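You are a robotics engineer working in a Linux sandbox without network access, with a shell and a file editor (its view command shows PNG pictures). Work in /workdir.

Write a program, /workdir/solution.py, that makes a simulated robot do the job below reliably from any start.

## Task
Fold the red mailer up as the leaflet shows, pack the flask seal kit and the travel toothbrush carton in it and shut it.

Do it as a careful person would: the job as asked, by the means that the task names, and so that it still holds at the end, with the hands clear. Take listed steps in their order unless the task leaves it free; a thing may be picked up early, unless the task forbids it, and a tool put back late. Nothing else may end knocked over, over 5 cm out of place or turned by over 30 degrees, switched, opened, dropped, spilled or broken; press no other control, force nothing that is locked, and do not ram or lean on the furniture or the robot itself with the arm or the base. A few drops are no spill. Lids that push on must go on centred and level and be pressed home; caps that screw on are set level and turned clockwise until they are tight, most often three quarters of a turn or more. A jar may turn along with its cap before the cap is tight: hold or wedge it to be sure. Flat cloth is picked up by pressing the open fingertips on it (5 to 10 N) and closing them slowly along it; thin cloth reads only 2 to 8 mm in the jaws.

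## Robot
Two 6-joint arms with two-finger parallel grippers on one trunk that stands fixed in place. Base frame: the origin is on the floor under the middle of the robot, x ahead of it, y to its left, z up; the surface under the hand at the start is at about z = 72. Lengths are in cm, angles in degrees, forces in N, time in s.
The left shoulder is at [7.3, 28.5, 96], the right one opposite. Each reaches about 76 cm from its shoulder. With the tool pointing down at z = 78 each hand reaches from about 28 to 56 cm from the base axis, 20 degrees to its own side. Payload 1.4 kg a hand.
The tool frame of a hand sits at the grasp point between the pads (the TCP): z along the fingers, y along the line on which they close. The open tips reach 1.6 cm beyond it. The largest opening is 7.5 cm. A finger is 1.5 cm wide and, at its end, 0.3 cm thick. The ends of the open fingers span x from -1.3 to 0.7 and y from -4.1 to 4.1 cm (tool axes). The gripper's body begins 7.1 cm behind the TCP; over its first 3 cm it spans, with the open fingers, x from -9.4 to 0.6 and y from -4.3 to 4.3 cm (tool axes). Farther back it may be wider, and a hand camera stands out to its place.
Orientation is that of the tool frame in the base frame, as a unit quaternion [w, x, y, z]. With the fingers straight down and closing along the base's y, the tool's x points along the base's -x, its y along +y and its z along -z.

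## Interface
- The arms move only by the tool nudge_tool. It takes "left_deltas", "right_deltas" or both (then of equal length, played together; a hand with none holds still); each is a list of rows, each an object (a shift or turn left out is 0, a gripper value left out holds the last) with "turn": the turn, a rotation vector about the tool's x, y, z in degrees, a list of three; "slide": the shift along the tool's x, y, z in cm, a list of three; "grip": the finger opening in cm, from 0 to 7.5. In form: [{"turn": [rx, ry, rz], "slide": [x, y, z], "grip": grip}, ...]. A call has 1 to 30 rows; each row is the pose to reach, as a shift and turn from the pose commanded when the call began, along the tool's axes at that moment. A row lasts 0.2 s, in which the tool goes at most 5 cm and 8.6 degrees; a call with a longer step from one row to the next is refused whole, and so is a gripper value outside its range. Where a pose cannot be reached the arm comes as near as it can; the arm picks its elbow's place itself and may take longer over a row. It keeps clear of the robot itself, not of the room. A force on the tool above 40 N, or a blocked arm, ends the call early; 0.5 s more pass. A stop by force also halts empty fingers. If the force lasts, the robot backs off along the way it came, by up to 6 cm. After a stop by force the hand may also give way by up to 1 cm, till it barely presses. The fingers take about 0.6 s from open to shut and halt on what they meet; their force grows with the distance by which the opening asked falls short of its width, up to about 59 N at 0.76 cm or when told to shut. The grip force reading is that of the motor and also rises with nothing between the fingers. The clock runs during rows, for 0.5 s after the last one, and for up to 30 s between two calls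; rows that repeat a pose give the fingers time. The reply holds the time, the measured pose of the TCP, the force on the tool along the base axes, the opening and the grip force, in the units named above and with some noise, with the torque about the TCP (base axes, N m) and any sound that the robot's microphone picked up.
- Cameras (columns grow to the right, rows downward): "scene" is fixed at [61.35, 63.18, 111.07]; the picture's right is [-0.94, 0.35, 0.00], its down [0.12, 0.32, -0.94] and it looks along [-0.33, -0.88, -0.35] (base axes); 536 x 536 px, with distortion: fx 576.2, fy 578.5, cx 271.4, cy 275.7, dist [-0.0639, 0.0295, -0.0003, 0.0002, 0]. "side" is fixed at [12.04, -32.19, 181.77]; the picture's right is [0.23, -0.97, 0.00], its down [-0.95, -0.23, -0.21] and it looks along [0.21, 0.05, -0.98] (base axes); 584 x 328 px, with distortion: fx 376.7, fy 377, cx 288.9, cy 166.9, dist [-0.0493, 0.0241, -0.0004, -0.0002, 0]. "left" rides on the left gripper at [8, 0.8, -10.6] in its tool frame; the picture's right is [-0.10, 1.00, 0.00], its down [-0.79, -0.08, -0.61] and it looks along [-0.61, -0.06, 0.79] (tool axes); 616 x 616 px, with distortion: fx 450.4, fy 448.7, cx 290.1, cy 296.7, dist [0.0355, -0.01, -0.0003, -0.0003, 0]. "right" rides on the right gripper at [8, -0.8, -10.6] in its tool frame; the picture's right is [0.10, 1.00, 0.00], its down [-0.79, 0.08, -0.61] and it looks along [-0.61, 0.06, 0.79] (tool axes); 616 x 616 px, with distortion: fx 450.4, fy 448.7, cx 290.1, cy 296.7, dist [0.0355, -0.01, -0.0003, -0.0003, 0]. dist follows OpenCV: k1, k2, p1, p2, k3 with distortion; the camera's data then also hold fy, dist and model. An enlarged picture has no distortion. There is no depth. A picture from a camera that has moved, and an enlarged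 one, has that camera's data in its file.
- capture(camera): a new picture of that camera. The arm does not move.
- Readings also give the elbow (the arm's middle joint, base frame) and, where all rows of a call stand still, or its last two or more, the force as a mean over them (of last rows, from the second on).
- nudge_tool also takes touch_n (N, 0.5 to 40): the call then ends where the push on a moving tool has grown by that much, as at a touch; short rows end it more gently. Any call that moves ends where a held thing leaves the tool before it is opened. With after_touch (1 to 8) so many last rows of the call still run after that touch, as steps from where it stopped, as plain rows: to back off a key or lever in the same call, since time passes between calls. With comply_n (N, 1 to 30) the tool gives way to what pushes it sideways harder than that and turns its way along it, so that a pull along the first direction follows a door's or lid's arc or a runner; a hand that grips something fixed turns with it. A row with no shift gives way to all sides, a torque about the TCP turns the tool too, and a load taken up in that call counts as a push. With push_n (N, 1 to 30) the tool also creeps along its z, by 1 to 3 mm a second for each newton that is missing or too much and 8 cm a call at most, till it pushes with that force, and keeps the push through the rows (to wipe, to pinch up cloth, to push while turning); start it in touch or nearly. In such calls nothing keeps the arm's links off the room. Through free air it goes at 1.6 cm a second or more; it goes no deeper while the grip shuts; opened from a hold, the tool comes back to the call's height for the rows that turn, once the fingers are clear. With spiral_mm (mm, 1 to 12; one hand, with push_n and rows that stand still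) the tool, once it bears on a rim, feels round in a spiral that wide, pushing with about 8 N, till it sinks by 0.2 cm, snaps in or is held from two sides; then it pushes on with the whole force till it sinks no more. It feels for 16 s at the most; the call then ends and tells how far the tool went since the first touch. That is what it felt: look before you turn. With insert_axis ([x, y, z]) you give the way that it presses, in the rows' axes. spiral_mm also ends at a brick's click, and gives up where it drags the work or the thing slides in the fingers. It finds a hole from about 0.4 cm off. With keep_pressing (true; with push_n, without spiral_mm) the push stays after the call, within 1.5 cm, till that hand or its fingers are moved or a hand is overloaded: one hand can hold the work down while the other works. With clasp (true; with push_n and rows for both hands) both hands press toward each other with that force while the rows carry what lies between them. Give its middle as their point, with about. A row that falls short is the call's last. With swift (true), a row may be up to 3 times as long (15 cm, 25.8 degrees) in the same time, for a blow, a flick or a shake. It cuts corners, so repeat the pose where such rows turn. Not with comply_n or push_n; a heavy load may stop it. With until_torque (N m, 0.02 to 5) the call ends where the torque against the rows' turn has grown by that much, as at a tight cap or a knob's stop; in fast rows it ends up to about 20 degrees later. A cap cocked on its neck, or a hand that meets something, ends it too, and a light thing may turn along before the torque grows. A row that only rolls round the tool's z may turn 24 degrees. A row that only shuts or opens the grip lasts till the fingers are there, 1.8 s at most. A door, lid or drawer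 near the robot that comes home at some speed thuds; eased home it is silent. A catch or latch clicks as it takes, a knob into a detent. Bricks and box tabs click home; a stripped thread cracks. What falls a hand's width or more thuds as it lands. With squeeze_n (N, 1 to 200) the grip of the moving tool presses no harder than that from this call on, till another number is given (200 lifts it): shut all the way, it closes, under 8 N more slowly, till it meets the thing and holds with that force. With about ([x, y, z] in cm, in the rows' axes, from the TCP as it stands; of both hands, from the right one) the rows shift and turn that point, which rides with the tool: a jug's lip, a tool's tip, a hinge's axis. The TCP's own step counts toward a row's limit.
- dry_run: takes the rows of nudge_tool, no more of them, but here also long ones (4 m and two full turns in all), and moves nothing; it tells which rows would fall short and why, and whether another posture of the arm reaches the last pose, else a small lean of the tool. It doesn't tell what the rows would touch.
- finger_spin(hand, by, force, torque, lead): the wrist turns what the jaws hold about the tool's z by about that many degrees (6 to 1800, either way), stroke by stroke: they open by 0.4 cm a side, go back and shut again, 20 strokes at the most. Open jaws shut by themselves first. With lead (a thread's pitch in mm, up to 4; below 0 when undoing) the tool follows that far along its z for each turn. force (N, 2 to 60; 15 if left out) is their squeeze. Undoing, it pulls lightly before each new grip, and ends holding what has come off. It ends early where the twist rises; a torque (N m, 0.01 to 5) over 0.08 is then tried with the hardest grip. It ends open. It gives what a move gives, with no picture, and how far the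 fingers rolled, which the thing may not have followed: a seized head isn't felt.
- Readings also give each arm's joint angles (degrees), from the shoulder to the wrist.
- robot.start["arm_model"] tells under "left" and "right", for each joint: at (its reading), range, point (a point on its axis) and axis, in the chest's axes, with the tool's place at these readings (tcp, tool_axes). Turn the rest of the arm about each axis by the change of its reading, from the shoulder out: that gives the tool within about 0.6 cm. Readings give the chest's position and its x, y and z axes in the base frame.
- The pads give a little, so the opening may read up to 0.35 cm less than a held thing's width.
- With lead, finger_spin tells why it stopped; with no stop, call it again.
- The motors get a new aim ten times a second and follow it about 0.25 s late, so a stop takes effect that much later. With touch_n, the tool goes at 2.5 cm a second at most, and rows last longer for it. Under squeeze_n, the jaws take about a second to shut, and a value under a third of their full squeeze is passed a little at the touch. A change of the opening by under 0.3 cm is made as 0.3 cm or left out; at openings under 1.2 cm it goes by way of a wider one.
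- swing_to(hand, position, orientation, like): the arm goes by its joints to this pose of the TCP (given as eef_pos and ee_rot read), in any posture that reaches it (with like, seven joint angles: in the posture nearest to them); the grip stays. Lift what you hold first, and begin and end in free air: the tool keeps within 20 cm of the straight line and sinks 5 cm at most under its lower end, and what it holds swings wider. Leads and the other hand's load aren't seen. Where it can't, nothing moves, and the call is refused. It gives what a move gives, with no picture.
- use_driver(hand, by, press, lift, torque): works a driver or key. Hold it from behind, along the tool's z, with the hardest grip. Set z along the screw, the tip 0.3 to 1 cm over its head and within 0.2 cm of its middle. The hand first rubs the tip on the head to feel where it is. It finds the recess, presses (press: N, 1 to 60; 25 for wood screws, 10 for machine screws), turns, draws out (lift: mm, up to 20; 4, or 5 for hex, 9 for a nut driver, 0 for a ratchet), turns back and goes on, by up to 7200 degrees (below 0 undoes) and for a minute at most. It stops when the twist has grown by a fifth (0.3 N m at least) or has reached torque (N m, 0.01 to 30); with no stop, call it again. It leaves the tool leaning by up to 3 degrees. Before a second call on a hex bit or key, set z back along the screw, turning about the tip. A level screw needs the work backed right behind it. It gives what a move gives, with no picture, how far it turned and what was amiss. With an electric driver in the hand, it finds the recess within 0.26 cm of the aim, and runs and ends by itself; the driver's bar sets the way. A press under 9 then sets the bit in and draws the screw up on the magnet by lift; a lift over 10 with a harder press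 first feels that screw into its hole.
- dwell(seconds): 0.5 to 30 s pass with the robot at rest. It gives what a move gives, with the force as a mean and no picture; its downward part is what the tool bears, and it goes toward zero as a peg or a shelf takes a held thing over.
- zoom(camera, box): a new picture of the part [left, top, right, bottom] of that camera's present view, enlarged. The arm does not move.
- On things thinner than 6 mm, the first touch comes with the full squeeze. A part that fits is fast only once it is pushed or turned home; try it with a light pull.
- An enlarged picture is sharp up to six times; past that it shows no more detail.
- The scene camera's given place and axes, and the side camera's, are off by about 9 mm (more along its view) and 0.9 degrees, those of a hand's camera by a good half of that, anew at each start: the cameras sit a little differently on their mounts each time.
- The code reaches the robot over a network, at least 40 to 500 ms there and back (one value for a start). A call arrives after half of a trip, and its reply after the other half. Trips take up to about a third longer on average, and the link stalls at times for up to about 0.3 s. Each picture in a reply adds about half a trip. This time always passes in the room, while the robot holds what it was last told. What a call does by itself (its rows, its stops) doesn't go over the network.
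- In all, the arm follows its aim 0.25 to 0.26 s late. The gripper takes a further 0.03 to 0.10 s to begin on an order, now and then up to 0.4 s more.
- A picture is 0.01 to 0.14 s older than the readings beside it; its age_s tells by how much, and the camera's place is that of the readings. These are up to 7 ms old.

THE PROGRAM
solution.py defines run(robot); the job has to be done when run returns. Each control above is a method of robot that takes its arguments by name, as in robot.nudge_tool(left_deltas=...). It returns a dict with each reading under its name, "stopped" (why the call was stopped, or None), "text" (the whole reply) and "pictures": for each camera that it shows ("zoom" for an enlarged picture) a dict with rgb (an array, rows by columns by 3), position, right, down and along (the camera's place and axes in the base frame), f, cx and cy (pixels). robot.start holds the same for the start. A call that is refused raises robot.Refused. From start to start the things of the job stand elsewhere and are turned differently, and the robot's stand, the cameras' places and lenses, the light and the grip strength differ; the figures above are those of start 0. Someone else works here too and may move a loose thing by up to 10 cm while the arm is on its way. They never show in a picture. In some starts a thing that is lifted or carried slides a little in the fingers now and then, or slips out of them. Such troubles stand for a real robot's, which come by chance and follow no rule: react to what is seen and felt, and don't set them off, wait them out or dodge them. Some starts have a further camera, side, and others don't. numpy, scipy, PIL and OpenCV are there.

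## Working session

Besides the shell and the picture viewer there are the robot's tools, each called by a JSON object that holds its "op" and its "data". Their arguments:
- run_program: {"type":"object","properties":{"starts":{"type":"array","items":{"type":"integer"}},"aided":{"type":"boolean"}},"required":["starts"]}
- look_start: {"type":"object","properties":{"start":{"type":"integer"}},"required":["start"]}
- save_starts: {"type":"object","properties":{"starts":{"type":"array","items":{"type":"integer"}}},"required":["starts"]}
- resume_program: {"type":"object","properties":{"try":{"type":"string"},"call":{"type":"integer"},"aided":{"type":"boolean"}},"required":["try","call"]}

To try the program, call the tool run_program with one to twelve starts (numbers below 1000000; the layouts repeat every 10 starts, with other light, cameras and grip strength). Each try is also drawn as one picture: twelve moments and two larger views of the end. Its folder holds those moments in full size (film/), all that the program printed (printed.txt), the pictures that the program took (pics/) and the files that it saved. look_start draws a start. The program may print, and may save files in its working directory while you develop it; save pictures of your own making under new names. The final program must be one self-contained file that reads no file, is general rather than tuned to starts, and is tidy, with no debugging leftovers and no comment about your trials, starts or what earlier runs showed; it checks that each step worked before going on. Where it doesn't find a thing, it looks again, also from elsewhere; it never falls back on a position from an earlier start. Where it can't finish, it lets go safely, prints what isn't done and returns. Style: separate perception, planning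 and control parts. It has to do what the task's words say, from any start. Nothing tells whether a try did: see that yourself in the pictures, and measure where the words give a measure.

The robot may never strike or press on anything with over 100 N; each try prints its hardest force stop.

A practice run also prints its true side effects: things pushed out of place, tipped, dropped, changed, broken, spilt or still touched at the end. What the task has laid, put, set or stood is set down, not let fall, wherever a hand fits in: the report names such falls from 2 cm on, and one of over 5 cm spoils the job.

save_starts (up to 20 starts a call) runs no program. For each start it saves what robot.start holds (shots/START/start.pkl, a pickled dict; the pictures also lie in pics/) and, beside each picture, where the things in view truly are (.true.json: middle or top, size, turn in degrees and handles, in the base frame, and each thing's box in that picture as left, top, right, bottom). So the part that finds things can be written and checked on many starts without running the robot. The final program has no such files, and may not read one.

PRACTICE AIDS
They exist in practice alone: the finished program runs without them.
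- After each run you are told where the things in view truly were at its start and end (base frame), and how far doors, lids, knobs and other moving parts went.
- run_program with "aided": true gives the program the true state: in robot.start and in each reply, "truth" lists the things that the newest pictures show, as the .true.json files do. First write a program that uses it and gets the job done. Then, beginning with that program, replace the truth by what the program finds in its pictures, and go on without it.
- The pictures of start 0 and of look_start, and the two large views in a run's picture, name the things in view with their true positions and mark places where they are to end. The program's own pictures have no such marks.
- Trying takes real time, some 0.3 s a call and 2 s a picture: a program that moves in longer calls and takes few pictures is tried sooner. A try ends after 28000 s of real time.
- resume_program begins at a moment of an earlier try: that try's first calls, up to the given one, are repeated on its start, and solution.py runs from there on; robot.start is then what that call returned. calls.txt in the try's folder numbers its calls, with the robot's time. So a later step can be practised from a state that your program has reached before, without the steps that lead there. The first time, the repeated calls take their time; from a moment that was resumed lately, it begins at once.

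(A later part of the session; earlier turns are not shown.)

{"op": "run_program", "data": {"starts": [40,41,42,43,44,45,46,47,48,49], "aided": true}}

```text
start 40: the program ran to its end; ended at 1972 s after 647 calls; force stops 0; side effects: none; picture: runs/098_start40/film.png
truly, at the start (base frame, cm): red mailer middle [34.9, -13.3, 72.1], turned -64.0 degrees; flask seal kit middle [46.3, 14.6, 72.9], turned 47.0 degrees; red mailer inside top [35.3, -13.2, 72.3], turned -64.0 degrees; travel toothbrush carton middle [29.6, -39.0, 72.9], turned 44.0 degrees; red mailer left inner wall middle [26.1, 4.5, 72.1], turned to -0.0 degrees (shut 90.0, open 0.0); red mailer left wall top middle [27.6, 1.4, 72.1], turned to -0.0 degrees (shut 90.0, open 0.0); red mailer left outer wall middle [29.2, -1.7, 72.1], turned to -0.0 degrees (shut 90.0, open 0.0); red mailer right inner wall middle [43.7, -31.2, 72.1], turned to -0.0 degrees (shut 90.0, open 0.0); red mailer right wall top middle [42.2, -28.1, 72.1], turned to -0.0 degrees (shut 90.0, open 0.0); red mailer right outer wall middle [40.7, -25.0, 72.1], turned to -0.0 degrees (shut 90.0, open 0.0); red mailer right front ear middle [32.8, -27.5, 72.1], turned to -0.0 degrees (shut 90.0, open 0.0); red mailer left back ear middle [37.0, 0.8, 72.1], turned to 0.0 degrees (shut 90.0, open 0.0); red mailer left front ear middle [22.4, -6.4, 72.1], turned to -0.0 degrees (shut 90.0, open 0.0); red mailer right back ear middle [47.4, -20.3, 72.1], turned to 0.0 degrees (shut 90.0, open 0.0); red mailer left lid wing middle [44.8, 3.8, 72.1], turned to 0.0 degrees (shut 90.0, open 0.0); red mailer back wall middle [42.4, -9.7, 72.1], turned to -0.0 degrees (shut 90.0, open 0.0)
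truly, at the end (base frame, cm): red mailer middle [40.2, 0.1, 72.1], turned -60.0 degrees; red mailer inside top [40.5, 0.3, 72.3], turned -60.0 degrees; travel toothbrush carton middle [39.3, 0.2, 75.0], turned 120.0 degrees; red mailer left wall top middle [35.4, 8.4, 78.5], turned to 85.5 degrees (shut 90.0, open 0.0); red mailer left back ear middle [37.9, 9.8, 75.1], turned to 89.5 degrees (shut 90.0, open 0.0); red mailer left outer wall middle [35.3, 8.7, 75.3], turned to 89.6 degrees (shut 90.0, open 0.0); red mailer left inner wall middle [35.6, 8.1, 75.4], turned to 93.8 degrees (shut 90.0, open 0.0); red mailer left lid wing middle [35.9, 7.8, 75.9], turned to 89.1 degrees (shut 90.0, open 0.0); red mailer left front ear middle [32.9, 6.9, 75.2], turned to 89.4 degrees (shut 90.0, open 0.0); red mailer right wall top middle [44.9, -8.1, 78.5], turned to 85.5 degrees (shut 90.0, open 0.0); leaflet middle [66.0, -54.8, 85.3], turned -92.0 degrees; red mailer right outer wall middle [45.1, -8.4, 75.3], turned to 89.6 degrees (shut 90.0, open 0.0); red mailer right inner wall middle [44.7, -7.8, 75.4], turned to 93.8 degrees (shut 90.0, open 0.0); red mailer right lid wing middle [44.6, -7.4, 75.9], turned to 89.1 degrees (shut 90.0, open 0.0); red mailer right back ear middle [47.3, -6.7, 75.1], turned to 89.5 degrees (shut 90.0, open 0.0); red mailer front wall middle [35.7, -2.4, 75.3], turned to 89.2 degrees (shut 90.0, open 0.0)
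truly, parts that move: red mailer left inner wall turns from 90 (shut) to 0 (open) degrees: -0 at the start, -0 to 111.2 on the way, 93.8 at the end; red mailer left wall top turns from 90 (shut) to 0 (open) degrees: -0 at the start, -0 to 95.3 on the way, 85.5 at the end; red mailer left outer wall turns from 90 (shut) to 0 (open) degrees: -0 at the start, -0 to 90.4 on the way, 89.6 at the end; red mailer right inner wall turns from 90 (shut) to 0 (open) degrees: -0 at the start, -0 to 111.1 on the way, 93.8 at the end; red mailer right wall top turns from 90 (shut) to 0 (open) degrees: -0 at the start, -0 to 97.9 on the way, 85.5 at the end; red mailer right outer wall turns from 90 (shut) to 0 (open) degrees: -0 at the start, -0 to 90.4 on the way, 89.6 at the end; red mailer right front ear turns from 90 (shut) to 0 (open) degrees: -0 at the start, -14.9 to 140.6 on the way, 89.4 at the end; red mailer left back ear turns from 90 (shut) to 0 (open) degrees: 0 at the start, -27.9 to 137 on the way, 89.5 at the end

start 41: the program ran to its end; ended at 1656 s after 604 calls; force stops 0; side effects: none; picture: runs/098_start41/film.png
truly, at the start (base frame, cm): red mailer middle [44.7, -8.7, 72.1], turned -168.0 degrees; flask seal kit middle [47.6, 17.2, 72.9], turned -114.0 degrees; red mailer inside top [44.8, -9.1, 72.3], turned -168.0 degrees; travel toothbrush carton middle [41.7, -53.1, 72.9], turned -21.0 degrees; red mailer right lid wing middle [37.4, -27.1, 72.1], turned to 0.0 degrees (shut 90.0, open 0.0); red mailer lid middle [48.2, -24.8, 72.1], turned to -0.0 degrees (shut 90.0, open 0.0); red mailer right back ear middle [34.9, -19.2, 72.1], turned to 0.0 degrees (shut 90.0, open 0.0); red mailer tuck flap middle [49.8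, -32.4, 72.1], turned to -0.0 degrees (shut 90.0, open 0.0); red mailer back wall middle [46.4, -16.9, 72.1], turned to -0.0 degrees (shut 90.0, open 0.0); red mailer right front ear middle [31.5, -3.3, 72.1], turned to -0.0 degrees (shut 90.0, open 0.0); red mailer right outer wall middle [32.0, -11.5, 72.1], turned to -0.0 degrees (shut 90.0, open 0.0); red mailer right wall top middle [28.6, -12.2, 72.1], turned to -0.0 degrees (shut 90.0, open 0.0); red mailer right inner wall middle [25.3, -12.9, 72.1], turned to -0.0 degrees (shut 90.0, open 0.0); red mailer left lid wing middle [58.9, -22.5, 72.1], turned to 0.0 degrees (shut 90.0, open 0.0); red mailer front wall middle [42.9, -0.7, 72.1], turned to 0.0 degrees (shut 90.0, open 0.0); red mailer left back ear middle [57.9, -14.2, 72.1], turned to 0.0 degrees (shut 90.0, open 0.0)
truly, at the end (base frame, cm): red mailer middle [40.1, 0.3, 72.1], turned -59.0 degrees; flask seal kit middle [40.3, 0.4, 73.2], turned -150.0 degrees; red mailer inside top [40.4, 0.5, 72.3], turned -59.0 degrees; travel toothbrush carton middle [39.6, 0.2, 75.0], turned 121.0 degrees; red mailer left wall top middle [35.2, 8.5, 78.5], turned to 85.3 degrees (shut 90.0, open 0.0); red mailer left back ear middle [37.6, 9.9, 75.1], turned to 89.5 degrees (shut 90.0, open 0.0); red mailer left outer wall middle [35.0, 8.8, 75.3], turned to 89.6 degrees (shut 90.0, open 0.0); red mailer left inner wall middle [35.4, 8.2, 75.4], turned to 94.0 degrees (shut 90.0, open 0.0); red mailer left lid wing middle [35.7, 7.9, 75.9], turned to 89.1 degrees (shut 90.0, open 0.0); red mailer right front ear middle [42.4, -9.4, 75.2], turned to 89.4 degrees (shut 90.0, open 0.0); red mailer left front ear middle [32.7, 7.0, 75.2], turned to 89.4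 degrees (shut 90.0, open 0.0); red mailer right wall top middle [44.9, -7.9, 78.5], turned to 85.3 degrees (shut 90.0, open 0.0); red mailer right outer wall middle [45.1, -8.2, 75.3], turned to 89.6 degrees (shut 90.0, open 0.0); red mailer right inner wall middle [44.7, -7.5, 75.4], turned to 94.0 degrees (shut 90.0, open 0.0); red mailer right lid wing middle [44.7, -7.1, 75.9], turned to 89.1 degrees (shut 90.0, open 0.0); red mailer right back ear middle [47.4, -6.4, 75.1], turned to 89.5 degrees (shut 90.0, open 0.0)
truly, parts that move: red mailer right lid wing turns from 90 (shut) to 0 (open) degrees: 0 at the start, 0 to 142.3 on the way, 89.1 at the end; red mailer lid turns from 90 (shut) to 0 (open) degrees: -0 at the start, -25.3 to 91.5 on the way, 91.4 at the end; red mailer right back ear turns from 90 (shut) to 0 (open) degrees: 0 at the start, -25.9 to 143.1 on the way, 89.5 at the end; red mailer tuck flap turns from 90 (shut) to 0 (open) degrees: -0 at the start, -0 to 121.5 on the way, 88.1 at the end; red mailer back wall turns from 90 (shut) to 0 (open) degrees: -0 at the start, -0 to 145.8 on the way, 91.2 at the end; red mailer right front ear turns from 90 (shut) to 0 (open) degrees: -0 at the start, -17.5 to 142.2 on the way, 89.4 at the end; red mailer right outer wall turns from 90 (shut) to 0 (open) degrees: -0 at the start, -0 to 90.4 on the way, 89.6 at the end; red mailer right wall top turns from 90 (shut) to 0 (open) degrees: -0 at the start, -0 to 93.4 on the way, 85.3 at the end

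start 42: the program ran to its end; ended at 1816 s after 636 calls; force stops 0; side effects: none; picture: runs/098_start42/film.png
truly, at the start (base frame, cm): red mailer middle [45.7, -7.1, 72.1], turned -82.0 degrees; flask seal kit middle [49.7, 29.4, 72.9], turned -55.0 degrees; red mailer inside top [46.1, -7.1, 72.3], turned -82.0 degrees; travel toothbrush carton middle [35.4, -37.1, 72.9], turned -119.0 degrees; red mailer left front ear middle [36.1, 3.5, 72.1], turned to -0.0 degrees (shut 90.0, open 0.0); red mailer left wall top middle [43.6, 9.2, 72.1], turned to -0.0 degrees (shut 90.0, open 0.0); red mailer left inner wall middle [43.1, 12.6, 72.1], turned to -0.0 degrees (shut 90.0, open 0.0); red mailer left outer wall middle [44.0, 5.8, 72.1], turned to -0.0 degrees (shut 90.0, open 0.0); red mailer right front ear middle [39.2, -19.8, 72.1], turned to -0.0 degrees (shut 90.0, open 0.0); red mailer front wall middle [37.5, -8.2, 72.1], turned to 0.0 degrees (shut 90.0, open 0.0); red mailer right wall top middle [47.9, -23.5, 72.1], turned to -0.0 degrees (shut 90.0, open 0.0); red mailer left back ear middle [52.3, 5.6, 72.1], turned to 0.0 degrees (shut 90.0, open 0.0); red mailer right outer wall middle [47.4, -20.0, 72.1], turned to -0.0 degrees (shut 90.0, open 0.0); red mailer right inner wall middle [48.3, -26.8, 72.1], turned to -0.0 degrees (shut 90.0, open 0.0); red mailer right back ear middle [55.3, -17.7, 72.1], turned to 0.0 degrees (shut 90.0, open 0.0); red mailer back wall middle [54.0, -6.0, 72.1], turned to -0.0 degrees (shut 90.0, open 0.0)
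truly, at the end (base frame, cm): red mailer middle [39.2, 0.2, 72.1], turned -59.0 degrees; flask seal kit middle [39.4, 0.1, 73.2], turned 31.0 degrees; red mailer inside top [39.5, 0.4, 72.3], turned -59.0 degrees; travel toothbrush carton middle [38.5, 0.0, 75.0], turned -59.0 degrees; red mailer left wall top middle [34.3, 8.4, 78.5], turned to 85.4 degrees (shut 90.0, open 0.0); red mailer left back ear middle [36.7, 9.8, 75.1], turned to 89.5 degrees (shut 90.0, open 0.0); red mailer left outer wall middle [34.1, 8.6, 75.3], turned to 89.6 degrees (shut 90.0, open 0.0); red mailer left inner wall middle [34.5, 8.0, 75.4], turned to 93.9 degrees (shut 90.0, open 0.0); red mailer left lid wing middle [34.8, 7.8, 75.9], turned to 89.1 degrees (shut 90.0, open 0.0); red mailer right front ear middle [41.6, -9.5, 75.2], turned to 89.4 degrees (shut 90.0, open 0.0); red mailer left front ear middle [31.8, 6.8, 75.2], turned to 89.5 degrees (shut 90.0, open 0.0); red mailer right wall top middle [44.1, -8.0, 78.4], turned to 94.3 degrees (shut 90.0, open 0.0); red mailer right outer wall middle [44.3, -8.2, 75.3], turned to 89.6 degrees (shut 90.0, open 0.0); red mailer right inner wall middle [43.9, -7.6, 75.3], turned to 85.1 degrees (shut 90.0, open 0.0); red mailer right lid wing middle [43.8, -7.2, 75.9], turned to 89.0 degrees (shut 90.0, open 0.0); red mailer right back ear middle [46.5, -6.5, 75.1], turned to 89.5 degrees (shut 90.0, open 0.0)
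truly, parts that move: red mailer left front ear turns from 90 (shut) to 0 (open) degrees: -0 at the start, -19 to 162.1 on the way, 89.5 at the end; red mailer left wall top turns from 90 (shut) to 0 (open) degrees: -0 at the start, -0 to 89.4 on the way, 85.4 at the end; red mailer left inner wall turns from 90 (shut) to 0 (open) degrees: -0 at the start, -0 to 111.3 on the way, 93.9 at the end; red mailer left outer wall turns from 90 (shut) to 0 (open) degrees: -0 at the start, -0 to 90.4 on the way, 89.6 at the end; red mailer right front ear turns from 90 (shut) to 0 (open) degrees: -0 at the start, -19 to 144.6 on the way, 89.4 at the end; red mailer front wall turns from 90 (shut) to 0 (open) degrees: 0 at the start, -0.1 to 144.8 on the way, 89.2 at the end; red mailer right wall top turns from 90 (shut) to 0 (open) degrees: -0 at the start, -0 to 94.4 on the way, 94.3 at the end; red mailer left back ear turns from 90 (shut) to 0 (open) degrees: 0 at the start, -28.5 to 141.2 on the way, 89.5 at the end

start 43: the program ran to its end; ended at 1734 s after 626 calls; force stops 0; side effects: none; picture: runs/098_start43/film.png
truly, at the start (base frame, cm): red mailer middle [45.6, -2.0, 72.1], turned -33.0 degrees; flask seal kit middle [36.4, 27.3, 72.9], turned 81.0 degrees; red mailer inside top [45.8, -1.6, 72.3], turned -33.0 degrees; travel toothbrush carton middle [45.0, -31.4, 72.9], turned 48.0 degrees; red mailer left wall top middle [31.8, 7.0, 72.1], turned to -0.0 degrees (shut 90.0, open 0.0); red mailer left inner wall middle [28.9, 8.8, 72.1], turned to -0.0 degrees (shut 90.0, open 0.0); red mailer left outer wall middle [34.7, 5.1, 72.1], turned to -0.0 degrees (shut 90.0, open 0.0); red mailer left back ear middle [40.2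, 11.3, 72.1], turned to 0.0 degrees (shut 90.0, open 0.0); red mailer left front ear middle [31.3, -2.4, 72.1], turned to -0.0 degrees (shut 90.0, open 0.0); red mailer left lid wing middle [45.3, 17.8, 72.1], turned to 0.0 degrees (shut 90.0, open 0.0); red mailer back wall middle [50.1, 5.0, 72.1], turned to -0.0 degrees (shut 90.0, open 0.0); red mailer front wall middle [41.1, -8.9, 72.1], turned to 0.0 degrees (shut 90.0, open 0.0); red mailer lid middle [54.5, 11.9, 72.1], turned to -0.0 degrees (shut 90.0, open 0.0); red mailer tuck flap middle [58.8, 18.4, 72.1], turned to -0.0 degrees (shut 90.0, open 0.0); red mailer right back ear middle [59.9, -1.5, 72.1], turned to 0.0 degrees (shut 90.0, open 0.0); red mailer right outer wall middle [56.6, -9.0, 72.1], turned to -0.0 degrees (shut 90.0, open 0.0)
truly, at the end (base frame, cm): red mailer middle [41.2, -0.3, 72.1], turned -60.0 degrees; red mailer inside top [41.6, -0.1, 72.3], turned -60.0 degrees; red mailer left wall top middle [36.4, 7.9, 78.5], turned to 83.8 degrees (shut 90.0, open 0.0); red mailer left back ear middle [38.8, 9.3, 75.1], turned to 89.5 degrees (shut 90.0, open 0.0); red mailer left outer wall middle [36.2, 8.2, 75.3], turned to 89.6 degrees (shut 90.0, open 0.0); red mailer left inner wall middle [36.6, 7.6, 75.5], turned to 95.5 degrees (shut 90.0, open 0.0); red mailer left lid wing middle [36.9, 7.3, 75.9], turned to 89.1 degrees (shut 90.0, open 0.0); red mailer right front ear middle [43.5, -10.0, 75.2], turned to 89.4 degrees (shut 90.0, open 0.0); red mailer left front ear middle [33.9, 6.4, 75.2], turned to 89.4 degrees (shut 90.0, open 0.0); red mailer right wall top middle [46.0, -8.6, 78.5], turned to 86.5 degrees (shut 90.0, open 0.0); red mailer right outer wall middle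 [46.2, -8.8, 75.3], turned to 89.6 degrees (shut 90.0, open 0.0); red mailer right inner wall middle [45.8, -8.2, 75.4], turned to 92.8 degrees (shut 90.0, open 0.0); red mailer right lid wing middle [45.7, -7.8, 75.9], turned to 89.1 degrees (shut 90.0, open 0.0); red mailer right back ear middle [48.4, -7.1, 75.1], turned to 89.5 degrees (shut 90.0, open 0.0); red mailer front wall middle [36.7, -3.0, 75.3], turned to 89.2 degrees (shut 90.0, open 0.0); red mailer tuck flap middle [37.0, -2.8, 75.2], turned to 88.1 degrees (shut 90.0, open 0.0)
truly, parts that move: red mailer left wall top turns from 90 (shut) to 0 (open) degrees: -0 at the start, -0 to 90.6 on the way, 83.8 at the end; red mailer left inner wall turns from 90 (shut) to 0 (open) degrees: -0 at the start, -0 to 111.2 on the way, 95.5 at the end; red mailer left outer wall turns from 90 (shut) to 0 (open) degrees: -0 at the start, -0 to 90.4 on the way, 89.6 at the end; red mailer left back ear turns from 90 (shut) to 0 (open) degrees: 0 at the start, -27.9 to 141.1 on the way, 89.5 at the end; red mailer left front ear turns from 90 (shut) to 0 (open) degrees: -0 at the start, -17.4 to 154 on the way, 89.4 at the end; red mailer left lid wing turns from 90 (shut) to 0 (open) degrees: 0 at the start, 0 to 147 on the way, 89.1 at the end; red mailer back wall turns from 90 (shut) to 0 (open) degrees: -0 at the start, -0 to 146.4 on the way, 91.2 at the end; red mailer front wall turns from 90 (shut) to 0 (open) degrees: 0 at the start, 0 to 144.2 on the way, 89.2 at the end

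start 44: the program ran to its end; ended at 1748 s after 642 calls; force stops 0; side effects: none; picture: runs/098_start44/film.png
truly, at the start (base frame, cm): red mailer middle [45.6, 6.1, 72.1], turned -102.0 degrees; flask seal kit middle [56.2, 40.2, 72.9], turned -168.0 degrees; red mailer inside top [46.0, 6.0, 72.3], turned -102.0 degrees; travel toothbrush carton middle [52.6, -21.5, 72.9], turned -156.0 degrees; red mailer right front ear middle [35.1, -3.6, 72.1], turned to -0.0 degrees (shut 90.0, open 0.0); red mailer left front ear middle [40.2, 19.4, 72.1], turned to -0.0 degrees (shut 90.0, open 0.0); red mailer right wall top middle [42.0, -10.0, 72.1], turned to -0.0 degrees (shut 90.0, open 0.0); red mailer right outer wall middle [42.8, -6.6, 72.1], turned to -0.0 degrees (shut 90.0, open 0.0); red mailer right inner wall middle [41.3, -13.3, 72.1], turned to -0.0 degrees (shut 90.0, open 0.0); red mailer front wall middle [37.5, 7.9, 72.1], turned to 0.0 degrees (shut 90.0, open 0.0); red mailer left outer wall middle [48.4, 18.8, 72.1], turned to -0.0 degrees (shut 90.0, open 0.0); red mailer left wall top middle [49.1, 22.2, 72.1], turned to -0.0 degrees (shut 90.0, open 0.0); red mailer left inner wall middle [49.9, 25.5, 72.1], turned to -0.0 degrees (shut 90.0, open 0.0); red mailer right back ear middle [51.0, -7.1, 72.1], turned to 0.0 degrees (shut 90.0, open 0.0); red mailer left back ear middle [56.1, 15.8, 72.1], turned to 0.0 degrees (shut 90.0, open 0.0); red mailer back wall middle [53.7, 4.3, 72.1], turned to -0.0 degrees (shut 90.0, open 0.0)
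truly, at the end (base frame, cm): red mailer middle [39.4, 1.0, 72.1], turned -58.0 degrees; flask seal kit middle [39.5, 1.0, 73.2], turned -149.0 degrees; red mailer inside top [39.7, 1.2, 72.3], turned -58.0 degrees; travel toothbrush carton middle [39.0, 0.8, 75.0], turned -58.0 degrees; red mailer left wall top middle [34.4, 9.1, 78.5], turned to 85.6 degrees (shut 90.0, open 0.0); red mailer left outer wall middle [34.2, 9.4, 75.3], turned to 89.6 degrees (shut 90.0, open 0.0); red mailer left inner wall middle [34.6, 8.8, 75.4], turned to 93.7 degrees (shut 90.0, open 0.0); red mailer left lid wing middle [34.9, 8.5, 75.9], turned to 89.7 degrees (shut 90.0, open 0.0); red mailer right wall top middle [44.4, -7.1, 78.5], turned to 85.7 degrees (shut 90.0, open 0.0); red mailer right outer wall middle [44.5, -7.4, 75.3], turned to 89.6 degrees (shut 90.0, open 0.0); red mailer right inner wall middle [44.2, -6.8, 75.4], turned to 93.6 degrees (shut 90.0, open 0.0); red mailer right lid wing middle [44.1, -6.4, 75.9], turned to 89.1 degrees (shut 90.0, open 0.0); red mailer front wall middle [35.0, -1.7, 75.3], turned to 89.2 degrees (shut 90.0, open 0.0); red mailer tuck flap middle [35.2, -1.6, 75.2], turned to 88.1 degrees (shut 90.0, open 0.0); red mailer back wall middle [43.7, 3.6, 75.3], turned to 91.2 degrees (shut 90.0, open 0.0); red mailer lid middle [39.4, 1.0, 78.2], turned to 91.5 degrees (shut 90.0, open 0.0)
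truly, parts that move: red mailer right front ear turns from 90 (shut) to 0 (open) degrees: -0 at the start, -20 to 144.2 on the way, 89.4 at the end; red mailer left front ear turns from 90 (shut) to 0 (open) degrees: -0 at the start, -20 to 158.3 on the way, 89.4 at the end; red mailer right wall top turns from 90 (shut) to 0 (open) degrees: -0 at the start, -0 to 93.4 on the way, 85.7 at the end; red mailer right outer wall turns from 90 (shut) to 0 (open) degrees: -0 at the start, -0.7 to 90.4 on the way, 89.6 at the end; red mailer right inner wall turns from 90 (shut) to 0 (open) degrees: -0 at the start, -0 to 110.9 on the way, 93.6 at the end; red mailer front wall turns from 90 (shut) to 0 (open) degrees: 0 at the start, -0.4 to 145.3 on the way, 89.2 at the end; red mailer left outer wall turns from 90 (shut) to 0 (open) degrees: -0 at the start, -0 to 90.5 on the way, 89.6 at the end; red mailer left wall top turns from 90 (shut) to 0 (open) degrees: -0 at the start, -0 to 93 on the way, 85.6 at the end

start 45: the program ran to its end; ended at 1936 s after 699 calls; force stops 0; side effects: none; picture: runs/098_start45/film.png
truly, at the start (base frame, cm): red mailer middle [37.6, -3.2, 72.1], turned -121.0 degrees; flask seal kit middle [39.0, 17.9, 72.9], turned 44.0 degrees; red mailer inside top [37.9, -3.4, 72.3], turned -121.0 degrees; travel toothbrush carton middle [36.4, -32.4, 72.9], turned -157.0 degrees; red mailer left front ear middle [36.5, 11.1, 72.1], turned to -0.0 degrees (shut 90.0, open 0.0); red mailer right back ear middle [38.6, -17.5, 72.1], turned to 0.0 degrees (shut 90.0, open 0.0); red mailer right outer wall middle [31.0, -14.4, 72.1], turned to -0.0 degrees (shut 90.0, open 0.0); red mailer right wall top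 middle [29.2, -17.4, 72.1], turned to -0.0 degrees (shut 90.0, open 0.0); red mailer right inner wall middle [27.5, -20.3, 72.1], turned to -0.0 degrees (shut 90.0, open 0.0); red mailer left outer wall middle [44.2, 8.0, 72.1], turned to -0.0 degrees (shut 90.0, open 0.0); red mailer left wall top middle [45.9, 11.0, 72.1], turned to -0.0 degrees (shut 90.0, open 0.0); red mailer left inner wall middle [47.7, 13.9, 72.1], turned to -0.0 degrees (shut 90.0, open 0.0); red mailer right lid wing middle [46.1, -21.0, 72.1], turned to 0.0 degrees (shut 90.0, open 0.0); red mailer front wall middle [30.4, 1.0, 72.1], turned to 0.0 degrees (shut 90.0, open 0.0); red mailer back wall middle [44.7, -7.4, 72.1], turned to -0.0 degrees (shut 90.0, open 0.0); red mailer right front ear middle [24.6, -9.2, 72.1], turned to -0.0 degrees (shut 90.0, open 0.0)
truly, at the end (base frame, cm): red mailer middle [40.9, 1.1, 72.1], turned -58.0 degrees; flask seal kit middle [40.9, 1.3, 73.2], turned 30.0 degrees; red mailer inside top [41.2, 1.4, 72.3], turned -58.0 degrees; travel toothbrush carton middle [40.2, 0.9, 75.0], turned -58.0 degrees; red mailer left wall top middle [35.9, 9.3, 78.5], turned to 85.2 degrees (shut 90.0, open 0.0); red mailer left back ear middle [38.3, 10.7, 75.1], turned to 89.5 degrees (shut 90.0, open 0.0); red mailer left outer wall middle [35.7, 9.5, 75.3], turned to 89.6 degrees (shut 90.0, open 0.0); red mailer left inner wall middle [36.1, 8.9, 75.4], turned to 94.1 degrees (shut 90.0, open 0.0); red mailer left lid wing middle [36.4, 8.7, 75.9], turned to 89.1 degrees (shut 90.0, open 0.0); red mailer right front ear middle [43.3, -8.5, 75.2], turned to 89.4 degrees (shut 90.0, open 0.0); red mailer left front ear middle [33.4, 7.7, 75.2], turned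 to 89.4 degrees (shut 90.0, open 0.0); red mailer right wall top middle [45.8, -7.0, 78.4], turned to 92.7 degrees (shut 90.0, open 0.0); red mailer right outer wall middle [46.0, -7.3, 75.3], turned to 89.6 degrees (shut 90.0, open 0.0); red mailer right inner wall middle [45.6, -6.6, 75.4], turned to 86.7 degrees (shut 90.0, open 0.0); red mailer right lid wing middle [45.5, -6.2, 75.9], turned to 90.1 degrees (shut 90.0, open 0.0); red mailer right back ear middle [48.2, -5.5, 75.1], turned to 89.5 degrees (shut 90.0, open 0.0)
truly, parts that move: red mailer left front ear turns from 90 (shut) to 0 (open) degrees: -0 at the start, -14.1 to 152.8 on the way, 89.4 at the end; red mailer right back ear turns from 90 (shut) to 0 (open) degrees: 0 at the start, -27.9 to 150.4 on the way, 89.5 at the end; red mailer right outer wall turns from 90 (shut) to 0 (open) degrees: -0 at the start, -0 to 90.4 on the way, 89.6 at the end; red mailer right wall top turns from 90 (shut) to 0 (open) degrees: -0 at the start, -0 to 92.7 on the way, 92.7 at the end; red mailer right inner wall turns from 90 (shut) to 0 (open) degrees: -0 at the start, -0 to 111.4 on the way, 86.7 at the end; red mailer left outer wall turns from 90 (shut) to 0 (open) degrees: -0 at the start, -0 to 90.4 on the way, 89.6 at the end; red mailer left wall top turns from 90 (shut) to 0 (open) degrees: -0 at the start, -0 to 96.1 on the way, 85.2 at the end; red mailer left inner wall turns from 90 (shut) to 0 (open) degrees: -0 at the start, -0 to 111 on the way, 94.1 at the end

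start 46: the program ran to its end; ended at 1717 s after 603 calls; force stops 0; side effects: none; picture: runs/098_start46/film.png
truly, at the start (base frame, cm): red mailer middle [44.7, -3.1, 72.1], turned 180.0 degrees; flask seal kit middle [55.3, 23.2, 72.9], turned 89.0 degrees; red mailer inside top [44.7, -3.5, 72.3], turned 180.0 degrees; travel toothbrush carton middle [39.6, -40.7, 72.9], turned 108.0 degrees; red mailer right front ear middle [33.0, 5.1, 72.1], turned to -0.0 degrees (shut 90.0, open 0.0); red mailer right outer wall middle [31.7, -3.1, 72.1], turned to -0.0 degrees (shut 90.0, open 0.0); red mailer front wall middle [44.7, 5.2, 72.1], turned to 0.0 degrees (shut 90.0, open 0.0); red mailer right wall top middle [28.2, -3.1, 72.1], turned to -0.0 degrees (shut 90.0, open 0.0); red mailer right inner wall middle [24.8, -3.1, 72.1], turned to -0.0 degrees (shut 90.0, open 0.0); red mailer right lid wing middle [33.7, -19.5, 72.1], turned to 0.0 degrees (shut 90.0, open 0.0); red mailer right back ear middle [33.0, -11.2, 72.1], turned to 0.0 degrees (shut 90.0, open 0.0); red mailer back wall middle [44.7, -11.4, 72.1], turned to -0.0 degrees (shut 90.0, open 0.0); red mailer lid middle [44.7, -19.5, 72.1], turned to -0.0 degrees (shut 90.0, open 0.0); red mailer left front ear middle [56.5, 5.0, 72.1], turned to -0.0 degrees (shut 90.0, open 0.0); red mailer tuck flap middle [44.7, -27.3, 72.1], turned to -0.0 degrees (shut 90.0, open 0.0); red mailer left outer wall middle [57.7, -3.1, 72.1], turned to -0.0 degrees (shut 90.0, open 0.0)
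truly, at the end (base frame, cm): red mailer middle [41.2, 0.2, 72.1], turned -59.0 degrees; flask seal kit middle [41.0, 0.6, 73.2], turned 31.0 degrees; travel toothbrush carton middle [41.5, -1.6, 75.0], turned -59.0 degrees; red mailer left wall top middle [36.3, 8.4, 78.5], turned to 85.5 degrees (shut 90.0, open 0.0); red mailer left back ear middle [38.8, 9.8, 75.1], turned to 89.5 degrees (shut 90.0, open 0.0); red mailer left outer wall middle [36.2, 8.7, 75.3], turned to 89.6 degrees (shut 90.0, open 0.0); red mailer left inner wall middle [36.5, 8.1, 75.4], turned to 93.8 degrees (shut 90.0, open 0.0); red mailer left lid wing middle [36.9, 7.8, 75.9], turned to 89.1 degrees (shut 90.0, open 0.0); red mailer right front ear middle [43.5, -9.5, 75.2], turned to 89.4 degrees (shut 90.0, open 0.0); red mailer left front ear middle [33.8, 6.9, 75.2], turned to 89.4 degrees (shut 90.0, open 0.0); red mailer right wall top middle [46.0, -8.0, 78.5], turned to 84.1 degrees (shut 90.0, open 0.0); red mailer right outer wall middle [46.2, -8.3, 75.3], turned to 89.6 degrees (shut 90.0, open 0.0); red mailer right inner wall middle [45.8, -7.7, 75.5], turned to 95.2 degrees (shut 90.0, open 0.0); red mailer right lid wing middle [45.7, -7.3, 75.9], turned to 89.1 degrees (shut 90.0, open 0.0); red mailer right back ear middle [48.4, -6.6, 75.1], turned to 89.5 degrees (shut 90.0, open 0.0); red mailer front wall middle [36.7, -2.4, 75.3], turned to 89.3 degrees (shut 90.0, open 0.0)
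truly, parts that move: red mailer right front ear turns from 90 (shut) to 0 (open) degrees: -0 at the start, -16.9 to 142.3 on the way, 89.4 at the end; red mailer right outer wall turns from 90 (shut) to 0 (open) degrees: -0 at the start, -0 to 90.4 on the way, 89.6 at the end; red mailer front wall turns from 90 (shut) to 0 (open) degrees: 0 at the start, 0 to 144.1 on the way, 89.3 at the end; red mailer right wall top turns from 90 (shut) to 0 (open) degrees: -0 at the start, -0 to 95.4 on the way, 84.1 at the end; red mailer right inner wall turns from 90 (shut) to 0 (open) degrees: -0 at the start, -0 to 110.1 on the way, 95.2 at the end; red mailer right lid wing turns from 90 (shut) to 0 (open) degrees: 0 at the start, 0 to 143.7 on the way, 89.1 at the end; red mailer right back ear turns from 90 (shut) to 0 (open) degrees: 0 at the start, -26.8 to 144.5 on the way, 89.5 at the end; red mailer back wall turns from 90 (shut) to 0 (open) degrees: -0 at the start, -0 to 146.1 on the way, 91.1 at the end

start 47: the program ran to its end; ended at 1642 s after 589 calls; force stops 0; side effects: none; picture: runs/098_start47/film.png
truly, at the start (base frame, cm): red mailer middle [45.8, -12.2, 72.1], turned -125.0 degrees; flask seal kit middle [41.7, 11.8, 72.9], turned -44.0 degrees; red mailer inside top [46.2, -12.5, 72.3], turned -125.0 degrees; travel toothbrush carton middle [46.1, -41.4, 72.9], turned -32.0 degrees; red mailer right wall top middle [36.4, -25.7, 72.1], turned to -0.0 degrees (shut 90.0, open 0.0); red mailer right inner wall middle [34.4, -28.5, 72.1], turned to -0.0 degrees (shut 90.0, open 0.0); red mailer right outer wall middle [38.4, -22.9, 72.1], turned to -0.0 degrees (shut 90.0, open 0.0); red mailer right back ear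 middle [45.8, -26.5, 72.1], turned to 0.0 degrees (shut 90.0, open 0.0); red mailer right front ear middle [32.4, -17.1, 72.1], turned to -0.0 degrees (shut 90.0, open 0.0); red mailer right lid wing middle [53.0, -30.7, 72.1], turned to 0.0 degrees (shut 90.0, open 0.0); red mailer back wall middle [52.7, -17.0, 72.1], turned to -0.0 degrees (shut 90.0, open 0.0); red mailer front wall middle [39.1, -7.5, 72.1], turned to 0.0 degrees (shut 90.0, open 0.0); red mailer lid middle [59.3, -21.7, 72.1], turned to -0.0 degrees (shut 90.0, open 0.0); red mailer left front ear middle [45.9, 2.1, 72.1], turned to -0.0 degrees (shut 90.0, open 0.0); red mailer tuck flap middle [65.7, -26.2, 72.1], turned to -0.0 degrees (shut 90.0, open 0.0); red mailer left outer wall middle [53.3, -1.6, 72.1], turned to -0.0 degrees (shut 90.0, open 0.0)
truly, at the end (base frame, cm): red mailer middle [39.5, 0.0, 72.1], turned -60.0 degrees; flask seal kit middle [39.6, 0.2, 73.2], turned 31.0 degrees; red mailer left wall top middle [34.7, 8.3, 78.5], turned to 85.4 degrees (shut 90.0, open 0.0); red mailer left back ear middle [37.1, 9.7, 75.1], turned to 89.5 degrees (shut 90.0, open 0.0); red mailer left outer wall middle [34.5, 8.5, 75.3], turned to 89.6 degrees (shut 90.0, open 0.0); red mailer left inner wall middle [34.8, 7.9, 75.4], turned to 93.9 degrees (shut 90.0, open 0.0); red mailer left lid wing middle [35.2, 7.7, 75.9], turned to 89.1 degrees (shut 90.0, open 0.0); red mailer right front ear middle [41.8, -9.6, 75.2], turned to 89.4 degrees (shut 90.0, open 0.0); red mailer left front ear middle [32.1, 6.8, 75.2], turned to 89.4 degrees (shut 90.0, open 0.0); red mailer right wall top middle [44.3, -8.2, 78.5], turned to 86.1 degrees (shut 90.0, open 0.0); red mailer right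 outer wall middle [44.5, -8.4, 75.3], turned to 89.6 degrees (shut 90.0, open 0.0); red mailer right inner wall middle [44.1, -7.8, 75.4], turned to 93.2 degrees (shut 90.0, open 0.0); red mailer right lid wing middle [44.0, -7.4, 75.9], turned to 89.1 degrees (shut 90.0, open 0.0); red mailer right back ear middle [46.7, -6.7, 75.1], turned to 89.5 degrees (shut 90.0, open 0.0); red mailer front wall middle [35.0, -2.6, 75.3], turned to 89.2 degrees (shut 90.0, open 0.0); red mailer tuck flap middle [35.3, -2.4, 75.2], turned to 88.1 degrees (shut 90.0, open 0.0)
truly, parts that move: red mailer right wall top turns from 90 (shut) to 0 (open) degrees: -0 at the start, -0 to 94.7 on the way, 86.1 at the end; red mailer right inner wall turns from 90 (shut) to 0 (open) degrees: -0 at the start, -0 to 110.8 on the way, 93.2 at the end; red mailer right outer wall turns from 90 (shut) to 0 (open) degrees: -0 at the start, -0 to 90.4 on the way, 89.6 at the end; red mailer right back ear turns from 90 (shut) to 0 (open) degrees: 0 at the start, -28.5 to 150.3 on the way, 89.5 at the end; red mailer right front ear turns from 90 (shut) to 0 (open) degrees: -0 at the start, -18.7 to 144.5 on the way, 89.4 at the end; red mailer right lid wing turns from 90 (shut) to 0 (open) degrees: 0 at the start, 0 to 145.5 on the way, 89.1 at the end; red mailer back wall turns from 90 (shut) to 0 (open) degrees: -0 at the start, -0 to 147.2 on the way, 91.2 at the end; red mailer front wall turns from 90 (shut) to 0 (open) degrees: 0 at the start, 0 to 144.7 on the way, 89.2 at the end

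start 48: the program ran to its end; ended at 1809 s after 587 calls; force stops 0; side effects: none; picture: runs/098_start48/film.png
truly, at the start (base frame, cm): red mailer middle [35.9, 4.5, 72.1], turned -110.0 degrees; flask seal kit middle [39.1, 36.9, 72.9], turned 34.0 degrees; red mailer inside top [36.3, 4.4, 72.3], turned -110.0 degrees; travel toothbrush carton middle [41.0, -35.6, 72.9], turned 34.0 degrees; red mailer right inner wall middle [29.1, -14.1, 72.1], turned to -0.0 degrees (shut 90.0, open 0.0); red mailer right wall top middle [30.3, -10.9, 72.1], turned to -0.0 degrees (shut 90.0, open 0.0); red mailer right back ear middle [39.5, -9.3, 72.1], turned to 0.0 degrees (shut 90.0, open 0.0); red mailer right outer wall middle [31.5, -7.7, 72.1], turned to -0.0 degrees (shut 90.0, open 0.0); red mailer right lid wing middle [47.6, -11.4, 72.1], turned to 0.0 degrees (shut 90.0, open 0.0); red mailer left front ear middle [32.3, 18.4, 72.1], turned to -0.0 degrees (shut 90.0, open 0.0); red mailer right front ear middle [24.2, -3.7, 72.1], turned to -0.0 degrees (shut 90.0, open 0.0); red mailer front wall middle [28.2, 7.4, 72.1], turned to 0.0 degrees (shut 90.0, open 0.0); red mailer left outer wall middle [40.4, 16.8, 72.1], turned to -0.0 degrees (shut 90.0, open 0.0); red mailer back wall middle [43.7, 1.7, 72.1], turned to -0.0 degrees (shut 90.0, open 0.0); red mailer left wall top middle [41.6, 20.0, 72.1], turned to -0.0 degrees (shut 90.0, open 0.0); red mailer lid middle [51.4, -1.1, 72.1], turned to -0.0 degrees (shut 90.0, open 0.0)
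truly, at the end (base frame, cm): red mailer middle [40.2, 0.5, 72.1], turned -59.0 degrees; red mailer inside top [40.6, 0.7, 72.3], turned -59.0 degrees; travel toothbrush carton middle [39.7, 0.1, 75.0], turned 121.0 degrees; red mailer left wall top middle [35.3, 8.6, 78.5], turned to 84.7 degrees (shut 90.0, open 0.0); red mailer left back ear middle [37.7, 10.1, 75.1], turned to 89.5 degrees (shut 90.0, open 0.0); red mailer left outer wall middle [35.1, 8.9, 75.3], turned to 89.6 degrees (shut 90.0, open 0.0); red mailer left inner wall middle [35.5, 8.3, 75.4], turned to 94.6 degrees (shut 90.0, open 0.0); red mailer left lid wing middle [35.8, 8.1, 75.9], turned to 89.1 degrees (shut 90.0, open 0.0); red mailer right front ear middle [42.6, -9.2, 75.2], turned to 89.4 degrees (shut 90.0, open 0.0); red mailer left front ear middle [32.8, 7.1, 75.2], turned to 89.4 degrees (shut 90.0, open 0.0); red mailer right wall top middle [45.2, -7.7, 78.5], turned to 85.1 degrees (shut 90.0, open 0.0); red mailer right outer wall middle [45.3, -7.9, 75.3], turned to 89.6 degrees (shut 90.0, open 0.0); red mailer right inner wall middle [45.0, -7.3, 75.4], turned to 94.2 degrees (shut 90.0, open 0.0); red mailer right back ear middle [47.6, -6.2, 75.1], turned to 89.5 degrees (shut 90.0, open 0.0); red mailer front wall middle [35.8, -2.2, 75.3], turned to 89.2 degrees (shut 90.0, open 0.0); red mailer tuck flap middle [36.0, -2.0, 75.2], turned to 88.1 degrees (shut 90.0, open 0.0)
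truly, parts that move: red mailer right inner wall turns from 90 (shut) to 0 (open) degrees: -0 at the start, -0 to 110.9 on the way, 94.2 at the end; red mailer right wall top turns from 90 (shut) to 0 (open) degrees: -0 at the start, -0 to 90.4 on the way, 85.1 at the end; red mailer right back ear turns from 90 (shut) to 0 (open) degrees: 0 at the start, -27.9 to 144.5 on the way, 89.5 at the end; red mailer right outer wall turns from 90 (shut) to 0 (open) degrees: -0 at the start, -0 to 90.4 on the way, 89.6 at the end; red mailer right lid wing turns from 90 (shut) to 0 (open) degrees: 0 at the start, 0 to 143.6 on the way, 89.1 at the end; red mailer left front ear turns from 90 (shut) to 0 (open) degrees: -0 at the start, -16.5 to 153.7 on the way, 89.4 at the end; red mailer right front ear turns from 90 (shut) to 0 (open) degrees: -0 at the start, -16.5 to 140.9 on the way, 89.4 at the end; red mailer front wall turns from 90 (shut) to 0 (open) degrees: 0 at the start, 0 to 143.9 on the way, 89.2 at the end

start 49: the program ran to its end; ended at 1765 s after 614 calls; force stops 0; side effects: none; picture: runs/098_start49/film.png
truly, at the start (base frame, cm): red mailer middle [48.9, 11.5, 72.1], turned -146.0 degrees; flask seal kit middle [43.0, 41.6, 72.9], turned -86.0 degrees; red mailer inside top [49.1, 11.2, 72.3], turned -146.0 degrees; travel toothbrush carton middle [32.0, -31.7, 72.9], turned 136.0 degrees; red mailer right inner wall middle [32.4, 0.3, 72.1], turned to -0.0 degrees (shut 90.0, open 0.0); red mailer right wall top middle [35.2, 2.2, 72.1], turned to -0.0 degrees (shut 90.0, open 0.0); red mailer right back ear middle [43.8, -1.8, 72.1], turned to 0.0 degrees (shut 90.0, open 0.0); red mailer right outer wall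 middle [38.1, 4.2, 72.1], turned to -0.0 degrees (shut 90.0, open 0.0); red mailer right lid wing middle [49.1, -8.2, 72.1], turned to 0.0 degrees (shut 90.0, open 0.0); red mailer right front ear middle [34.5, 11.6, 72.1], turned to -0.0 degrees (shut 90.0, open 0.0); red mailer back wall middle [53.6, 4.7, 72.1], turned to -0.0 degrees (shut 90.0, open 0.0); red mailer lid middle [58.1, -2.0, 72.1], turned to -0.0 degrees (shut 90.0, open 0.0); red mailer front wall middle [44.2, 18.4, 72.1], turned to 0.0 degrees (shut 90.0, open 0.0); red mailer tuck flap middle [62.5, -8.4, 72.1], turned to -0.0 degrees (shut 90.0, open 0.0); red mailer left back ear middle [63.2, 11.5, 72.1], turned to 0.0 degrees (shut 90.0, open 0.0); red mailer left lid wing middle [67.2, 4.2, 72.1], turned to 0.0 degrees (shut 90.0, open 0.0)
truly, at the end (base frame, cm): red mailer middle [41.4, 0.2, 72.1], turned -60.0 degrees; flask seal kit middle [41.3, 0.0, 73.2], turned -150.0 degrees; red mailer inside top [41.7, 0.4, 72.3], turned -60.0 degrees; travel toothbrush carton middle [40.8, 0.3, 75.0], turned -59.0 degrees; red mailer left wall top middle [36.5, 8.4, 78.5], turned to 84.4 degrees (shut 90.0, open 0.0); red mailer left back ear middle [39.0, 9.8, 75.1], turned to 89.5 degrees (shut 90.0, open 0.0); red mailer left outer wall middle [36.4, 8.7, 75.3], turned to 89.6 degrees (shut 90.0, open 0.0); leaflet middle [67.4, -35.8, 85.3], turned -107.0 degrees; red mailer left inner wall middle [36.7, 8.1, 75.5], turned to 94.9 degrees (shut 90.0, open 0.0); red mailer left lid wing middle [37.1, 7.8, 75.9], turned to 89.9 degrees (shut 90.0, open 0.0); red mailer right front ear middle [43.7, -9.5, 75.2], turned to 89.4 degrees (shut 90.0, open 0.0); red mailer left front ear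 middle [34.0, 6.9, 75.2], turned to 89.5 degrees (shut 90.0, open 0.0); red mailer right wall top middle [46.2, -8.0, 78.4], turned to 94.1 degrees (shut 90.0, open 0.0); red mailer right outer wall middle [46.4, -8.3, 75.3], turned to 89.6 degrees (shut 90.0, open 0.0); red mailer right inner wall middle [46.0, -7.7, 75.3], turned to 85.2 degrees (shut 90.0, open 0.0); red mailer right lid wing middle [45.9, -7.3, 75.9], turned to 89.0 degrees (shut 90.0, open 0.0)
truly, parts that move: red mailer right inner wall turns from 90 (shut) to 0 (open) degrees: -0 at the start, -0 to 111.1 on the way, 85.2 at the end; red mailer right wall top turns from 90 (shut) to 0 (open) degrees: -0 at the start, -0 to 96.4 on the way, 94.1 at the end; red mailer right back ear turns from 90 (shut) to 0 (open) degrees: 0 at the start, -24.9 to 145.4 on the way, 89.5 at the end; red mailer right outer wall turns from 90 (shut) to 0 (open) degrees: -0 at the start, -0 to 90.4 on the way, 89.6 at the end; red mailer right lid wing turns from 90 (shut) to 0 (open) degrees: 0 at the start, 0 to 148.7 on the way, 89 at the end; red mailer right front ear turns from 90 (shut) to 0 (open) degrees: -0 at the start, -18.7 to 141.9 on the way, 89.4 at the end; red mailer back wall turns from 90 (shut) to 0 (open) degrees: -0 at the start, -0 to 145.4 on the way, 91.2 at the end; red mailer lid turns from 90 (shut) to 0 (open) degrees: -0 at the start, -21.4 to 91.5 on the way, 91.4 at the end
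```

```bash
cd /workdir; dev/sm 98 170; for d in runs/098_start*; do echo "${d##*_}: $(grep -E '^#.* box' $d/log.txt | tail -1 | cut -c1-150)"; done; grep -h "^==" runs/098_start*/log.txt | awk '{k=$2; for(i=1;i<=NF;i++) if($i=="call") a=$(i-1); if(a>0) print k, a}' | sort | uniq -c
```

```text
--- start40: DONE call 647 t 1972.3
TROUBLE the side wall has sprung open logged:2379 _roll_side:2103
--- start41: DONE call 604 t 1656.5
TROUBLE the side wall has sprung open logged:2379 _roll_side:2103
--- start42: DONE call 636 t 1816.3
--- start43: DONE call 626 t 1733.7
   NOT still there 62
TROUBLE the flask seal kit has been moved logged:2379 _put_aside:1844 _carry:1830
--- start44: DONE call 642 t 1748.0
TROUBLE the travel toothbrush carton has slipped out of the fingers logged:2379 _put_in:2121 _carry:1839
   inside purple False 486  g(0.0 0.1 1.2 89)
--- start45: DONE call 699 t 1935.4
TROUBLE the side wall has sprung open logged:2379 _roll_side:2103
--- start46: DONE call 603 t 1716.6
   NOT still there 91
TROUBLE the travel toothbrush carton has been moved logged:2379 _put_aside:1844 _carry:1830
--- start47: DONE call 589 t 1642.3
--- start48: DONE call 587 t 1809.1
--- start49: DONE call 614 t 1764.6
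start40: #645  box 39.8 0.6 -60 err(-0.0 0.1 -0)  lid=90/91 flap=88/88  g(-0.1 -0.4 1.2 89) p(-0.5 -0.7 3.0 0)
start41: #602  box 39.7 0.6 -59 err(0.1 0.0 -1)  lid=90/91 flap=88/88  g(0.0 0.2 1.2 89) p(-0.2 -0.5 3.0 0)
start42: #634  box 39.9 0.3 -59 err(-0.1 -0.0 1)  lid=90/91 flap=88/88  g(0.2 0.1 1.2 -90) p(-0.2 -0.7 3.0 0)
start43: #624  box 40.5 0.2 -59 err(0.0 0.0 0)  lid=91/92 flap=88/88  g(0.0 0.0 1.2 -90) p(-2.0 -1.1 3.0 1)
start44: #640  box 40.1 0.6 -59 err(0.1 0.0 0)  lid=90/92 flap=88/88  g(0.1 0.1 1.2 89) p(-0.0 -0.4 3.0 0)
start45: #697  box 40.0 0.6 -59 err(0.0 0.1 -1)  lid=90/91 flap=86/88  g(-0.2 0.1 1.2 88) p(-0.2 -0.7 3.0 0)
start46: #601  box 40.5 0.3 -59 err(0.1 -0.1 -0)  lid=90/92 flap=88/88  g(-0.4 0.0 1.2 -90) p(1.7 -0.7 3.0 0)
start47: #587  box 40.0 0.4 -59 err(-0.1 -0.1 1)  lid=90/92 flap=88/88  g(-0.1 0.2 1.2 -89) p(2.3 -0.4 3.0 -1)
start48: #585  box 40.2 0.6 -59 err(0.0 0.1 0)  lid=90/91 flap=88/88  g(-0.1 0.1 1.2 89) p(0.1 -0.6 3.0 0)
start49: #612  box 40.1 0.5 -60 err(0.0 -0.0 -0)  lid=90/91 flap=88/88  g(0.1 -0.2 1.2 -90) p(-0.4 -0.5 3.0 1)
      2 _close 1
      6 _drag 1
      1 _loosen 1
      2 _put_aside 1
      1 _put_in 1
      3 _roll_side 1
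      1 _roll_side 2
```

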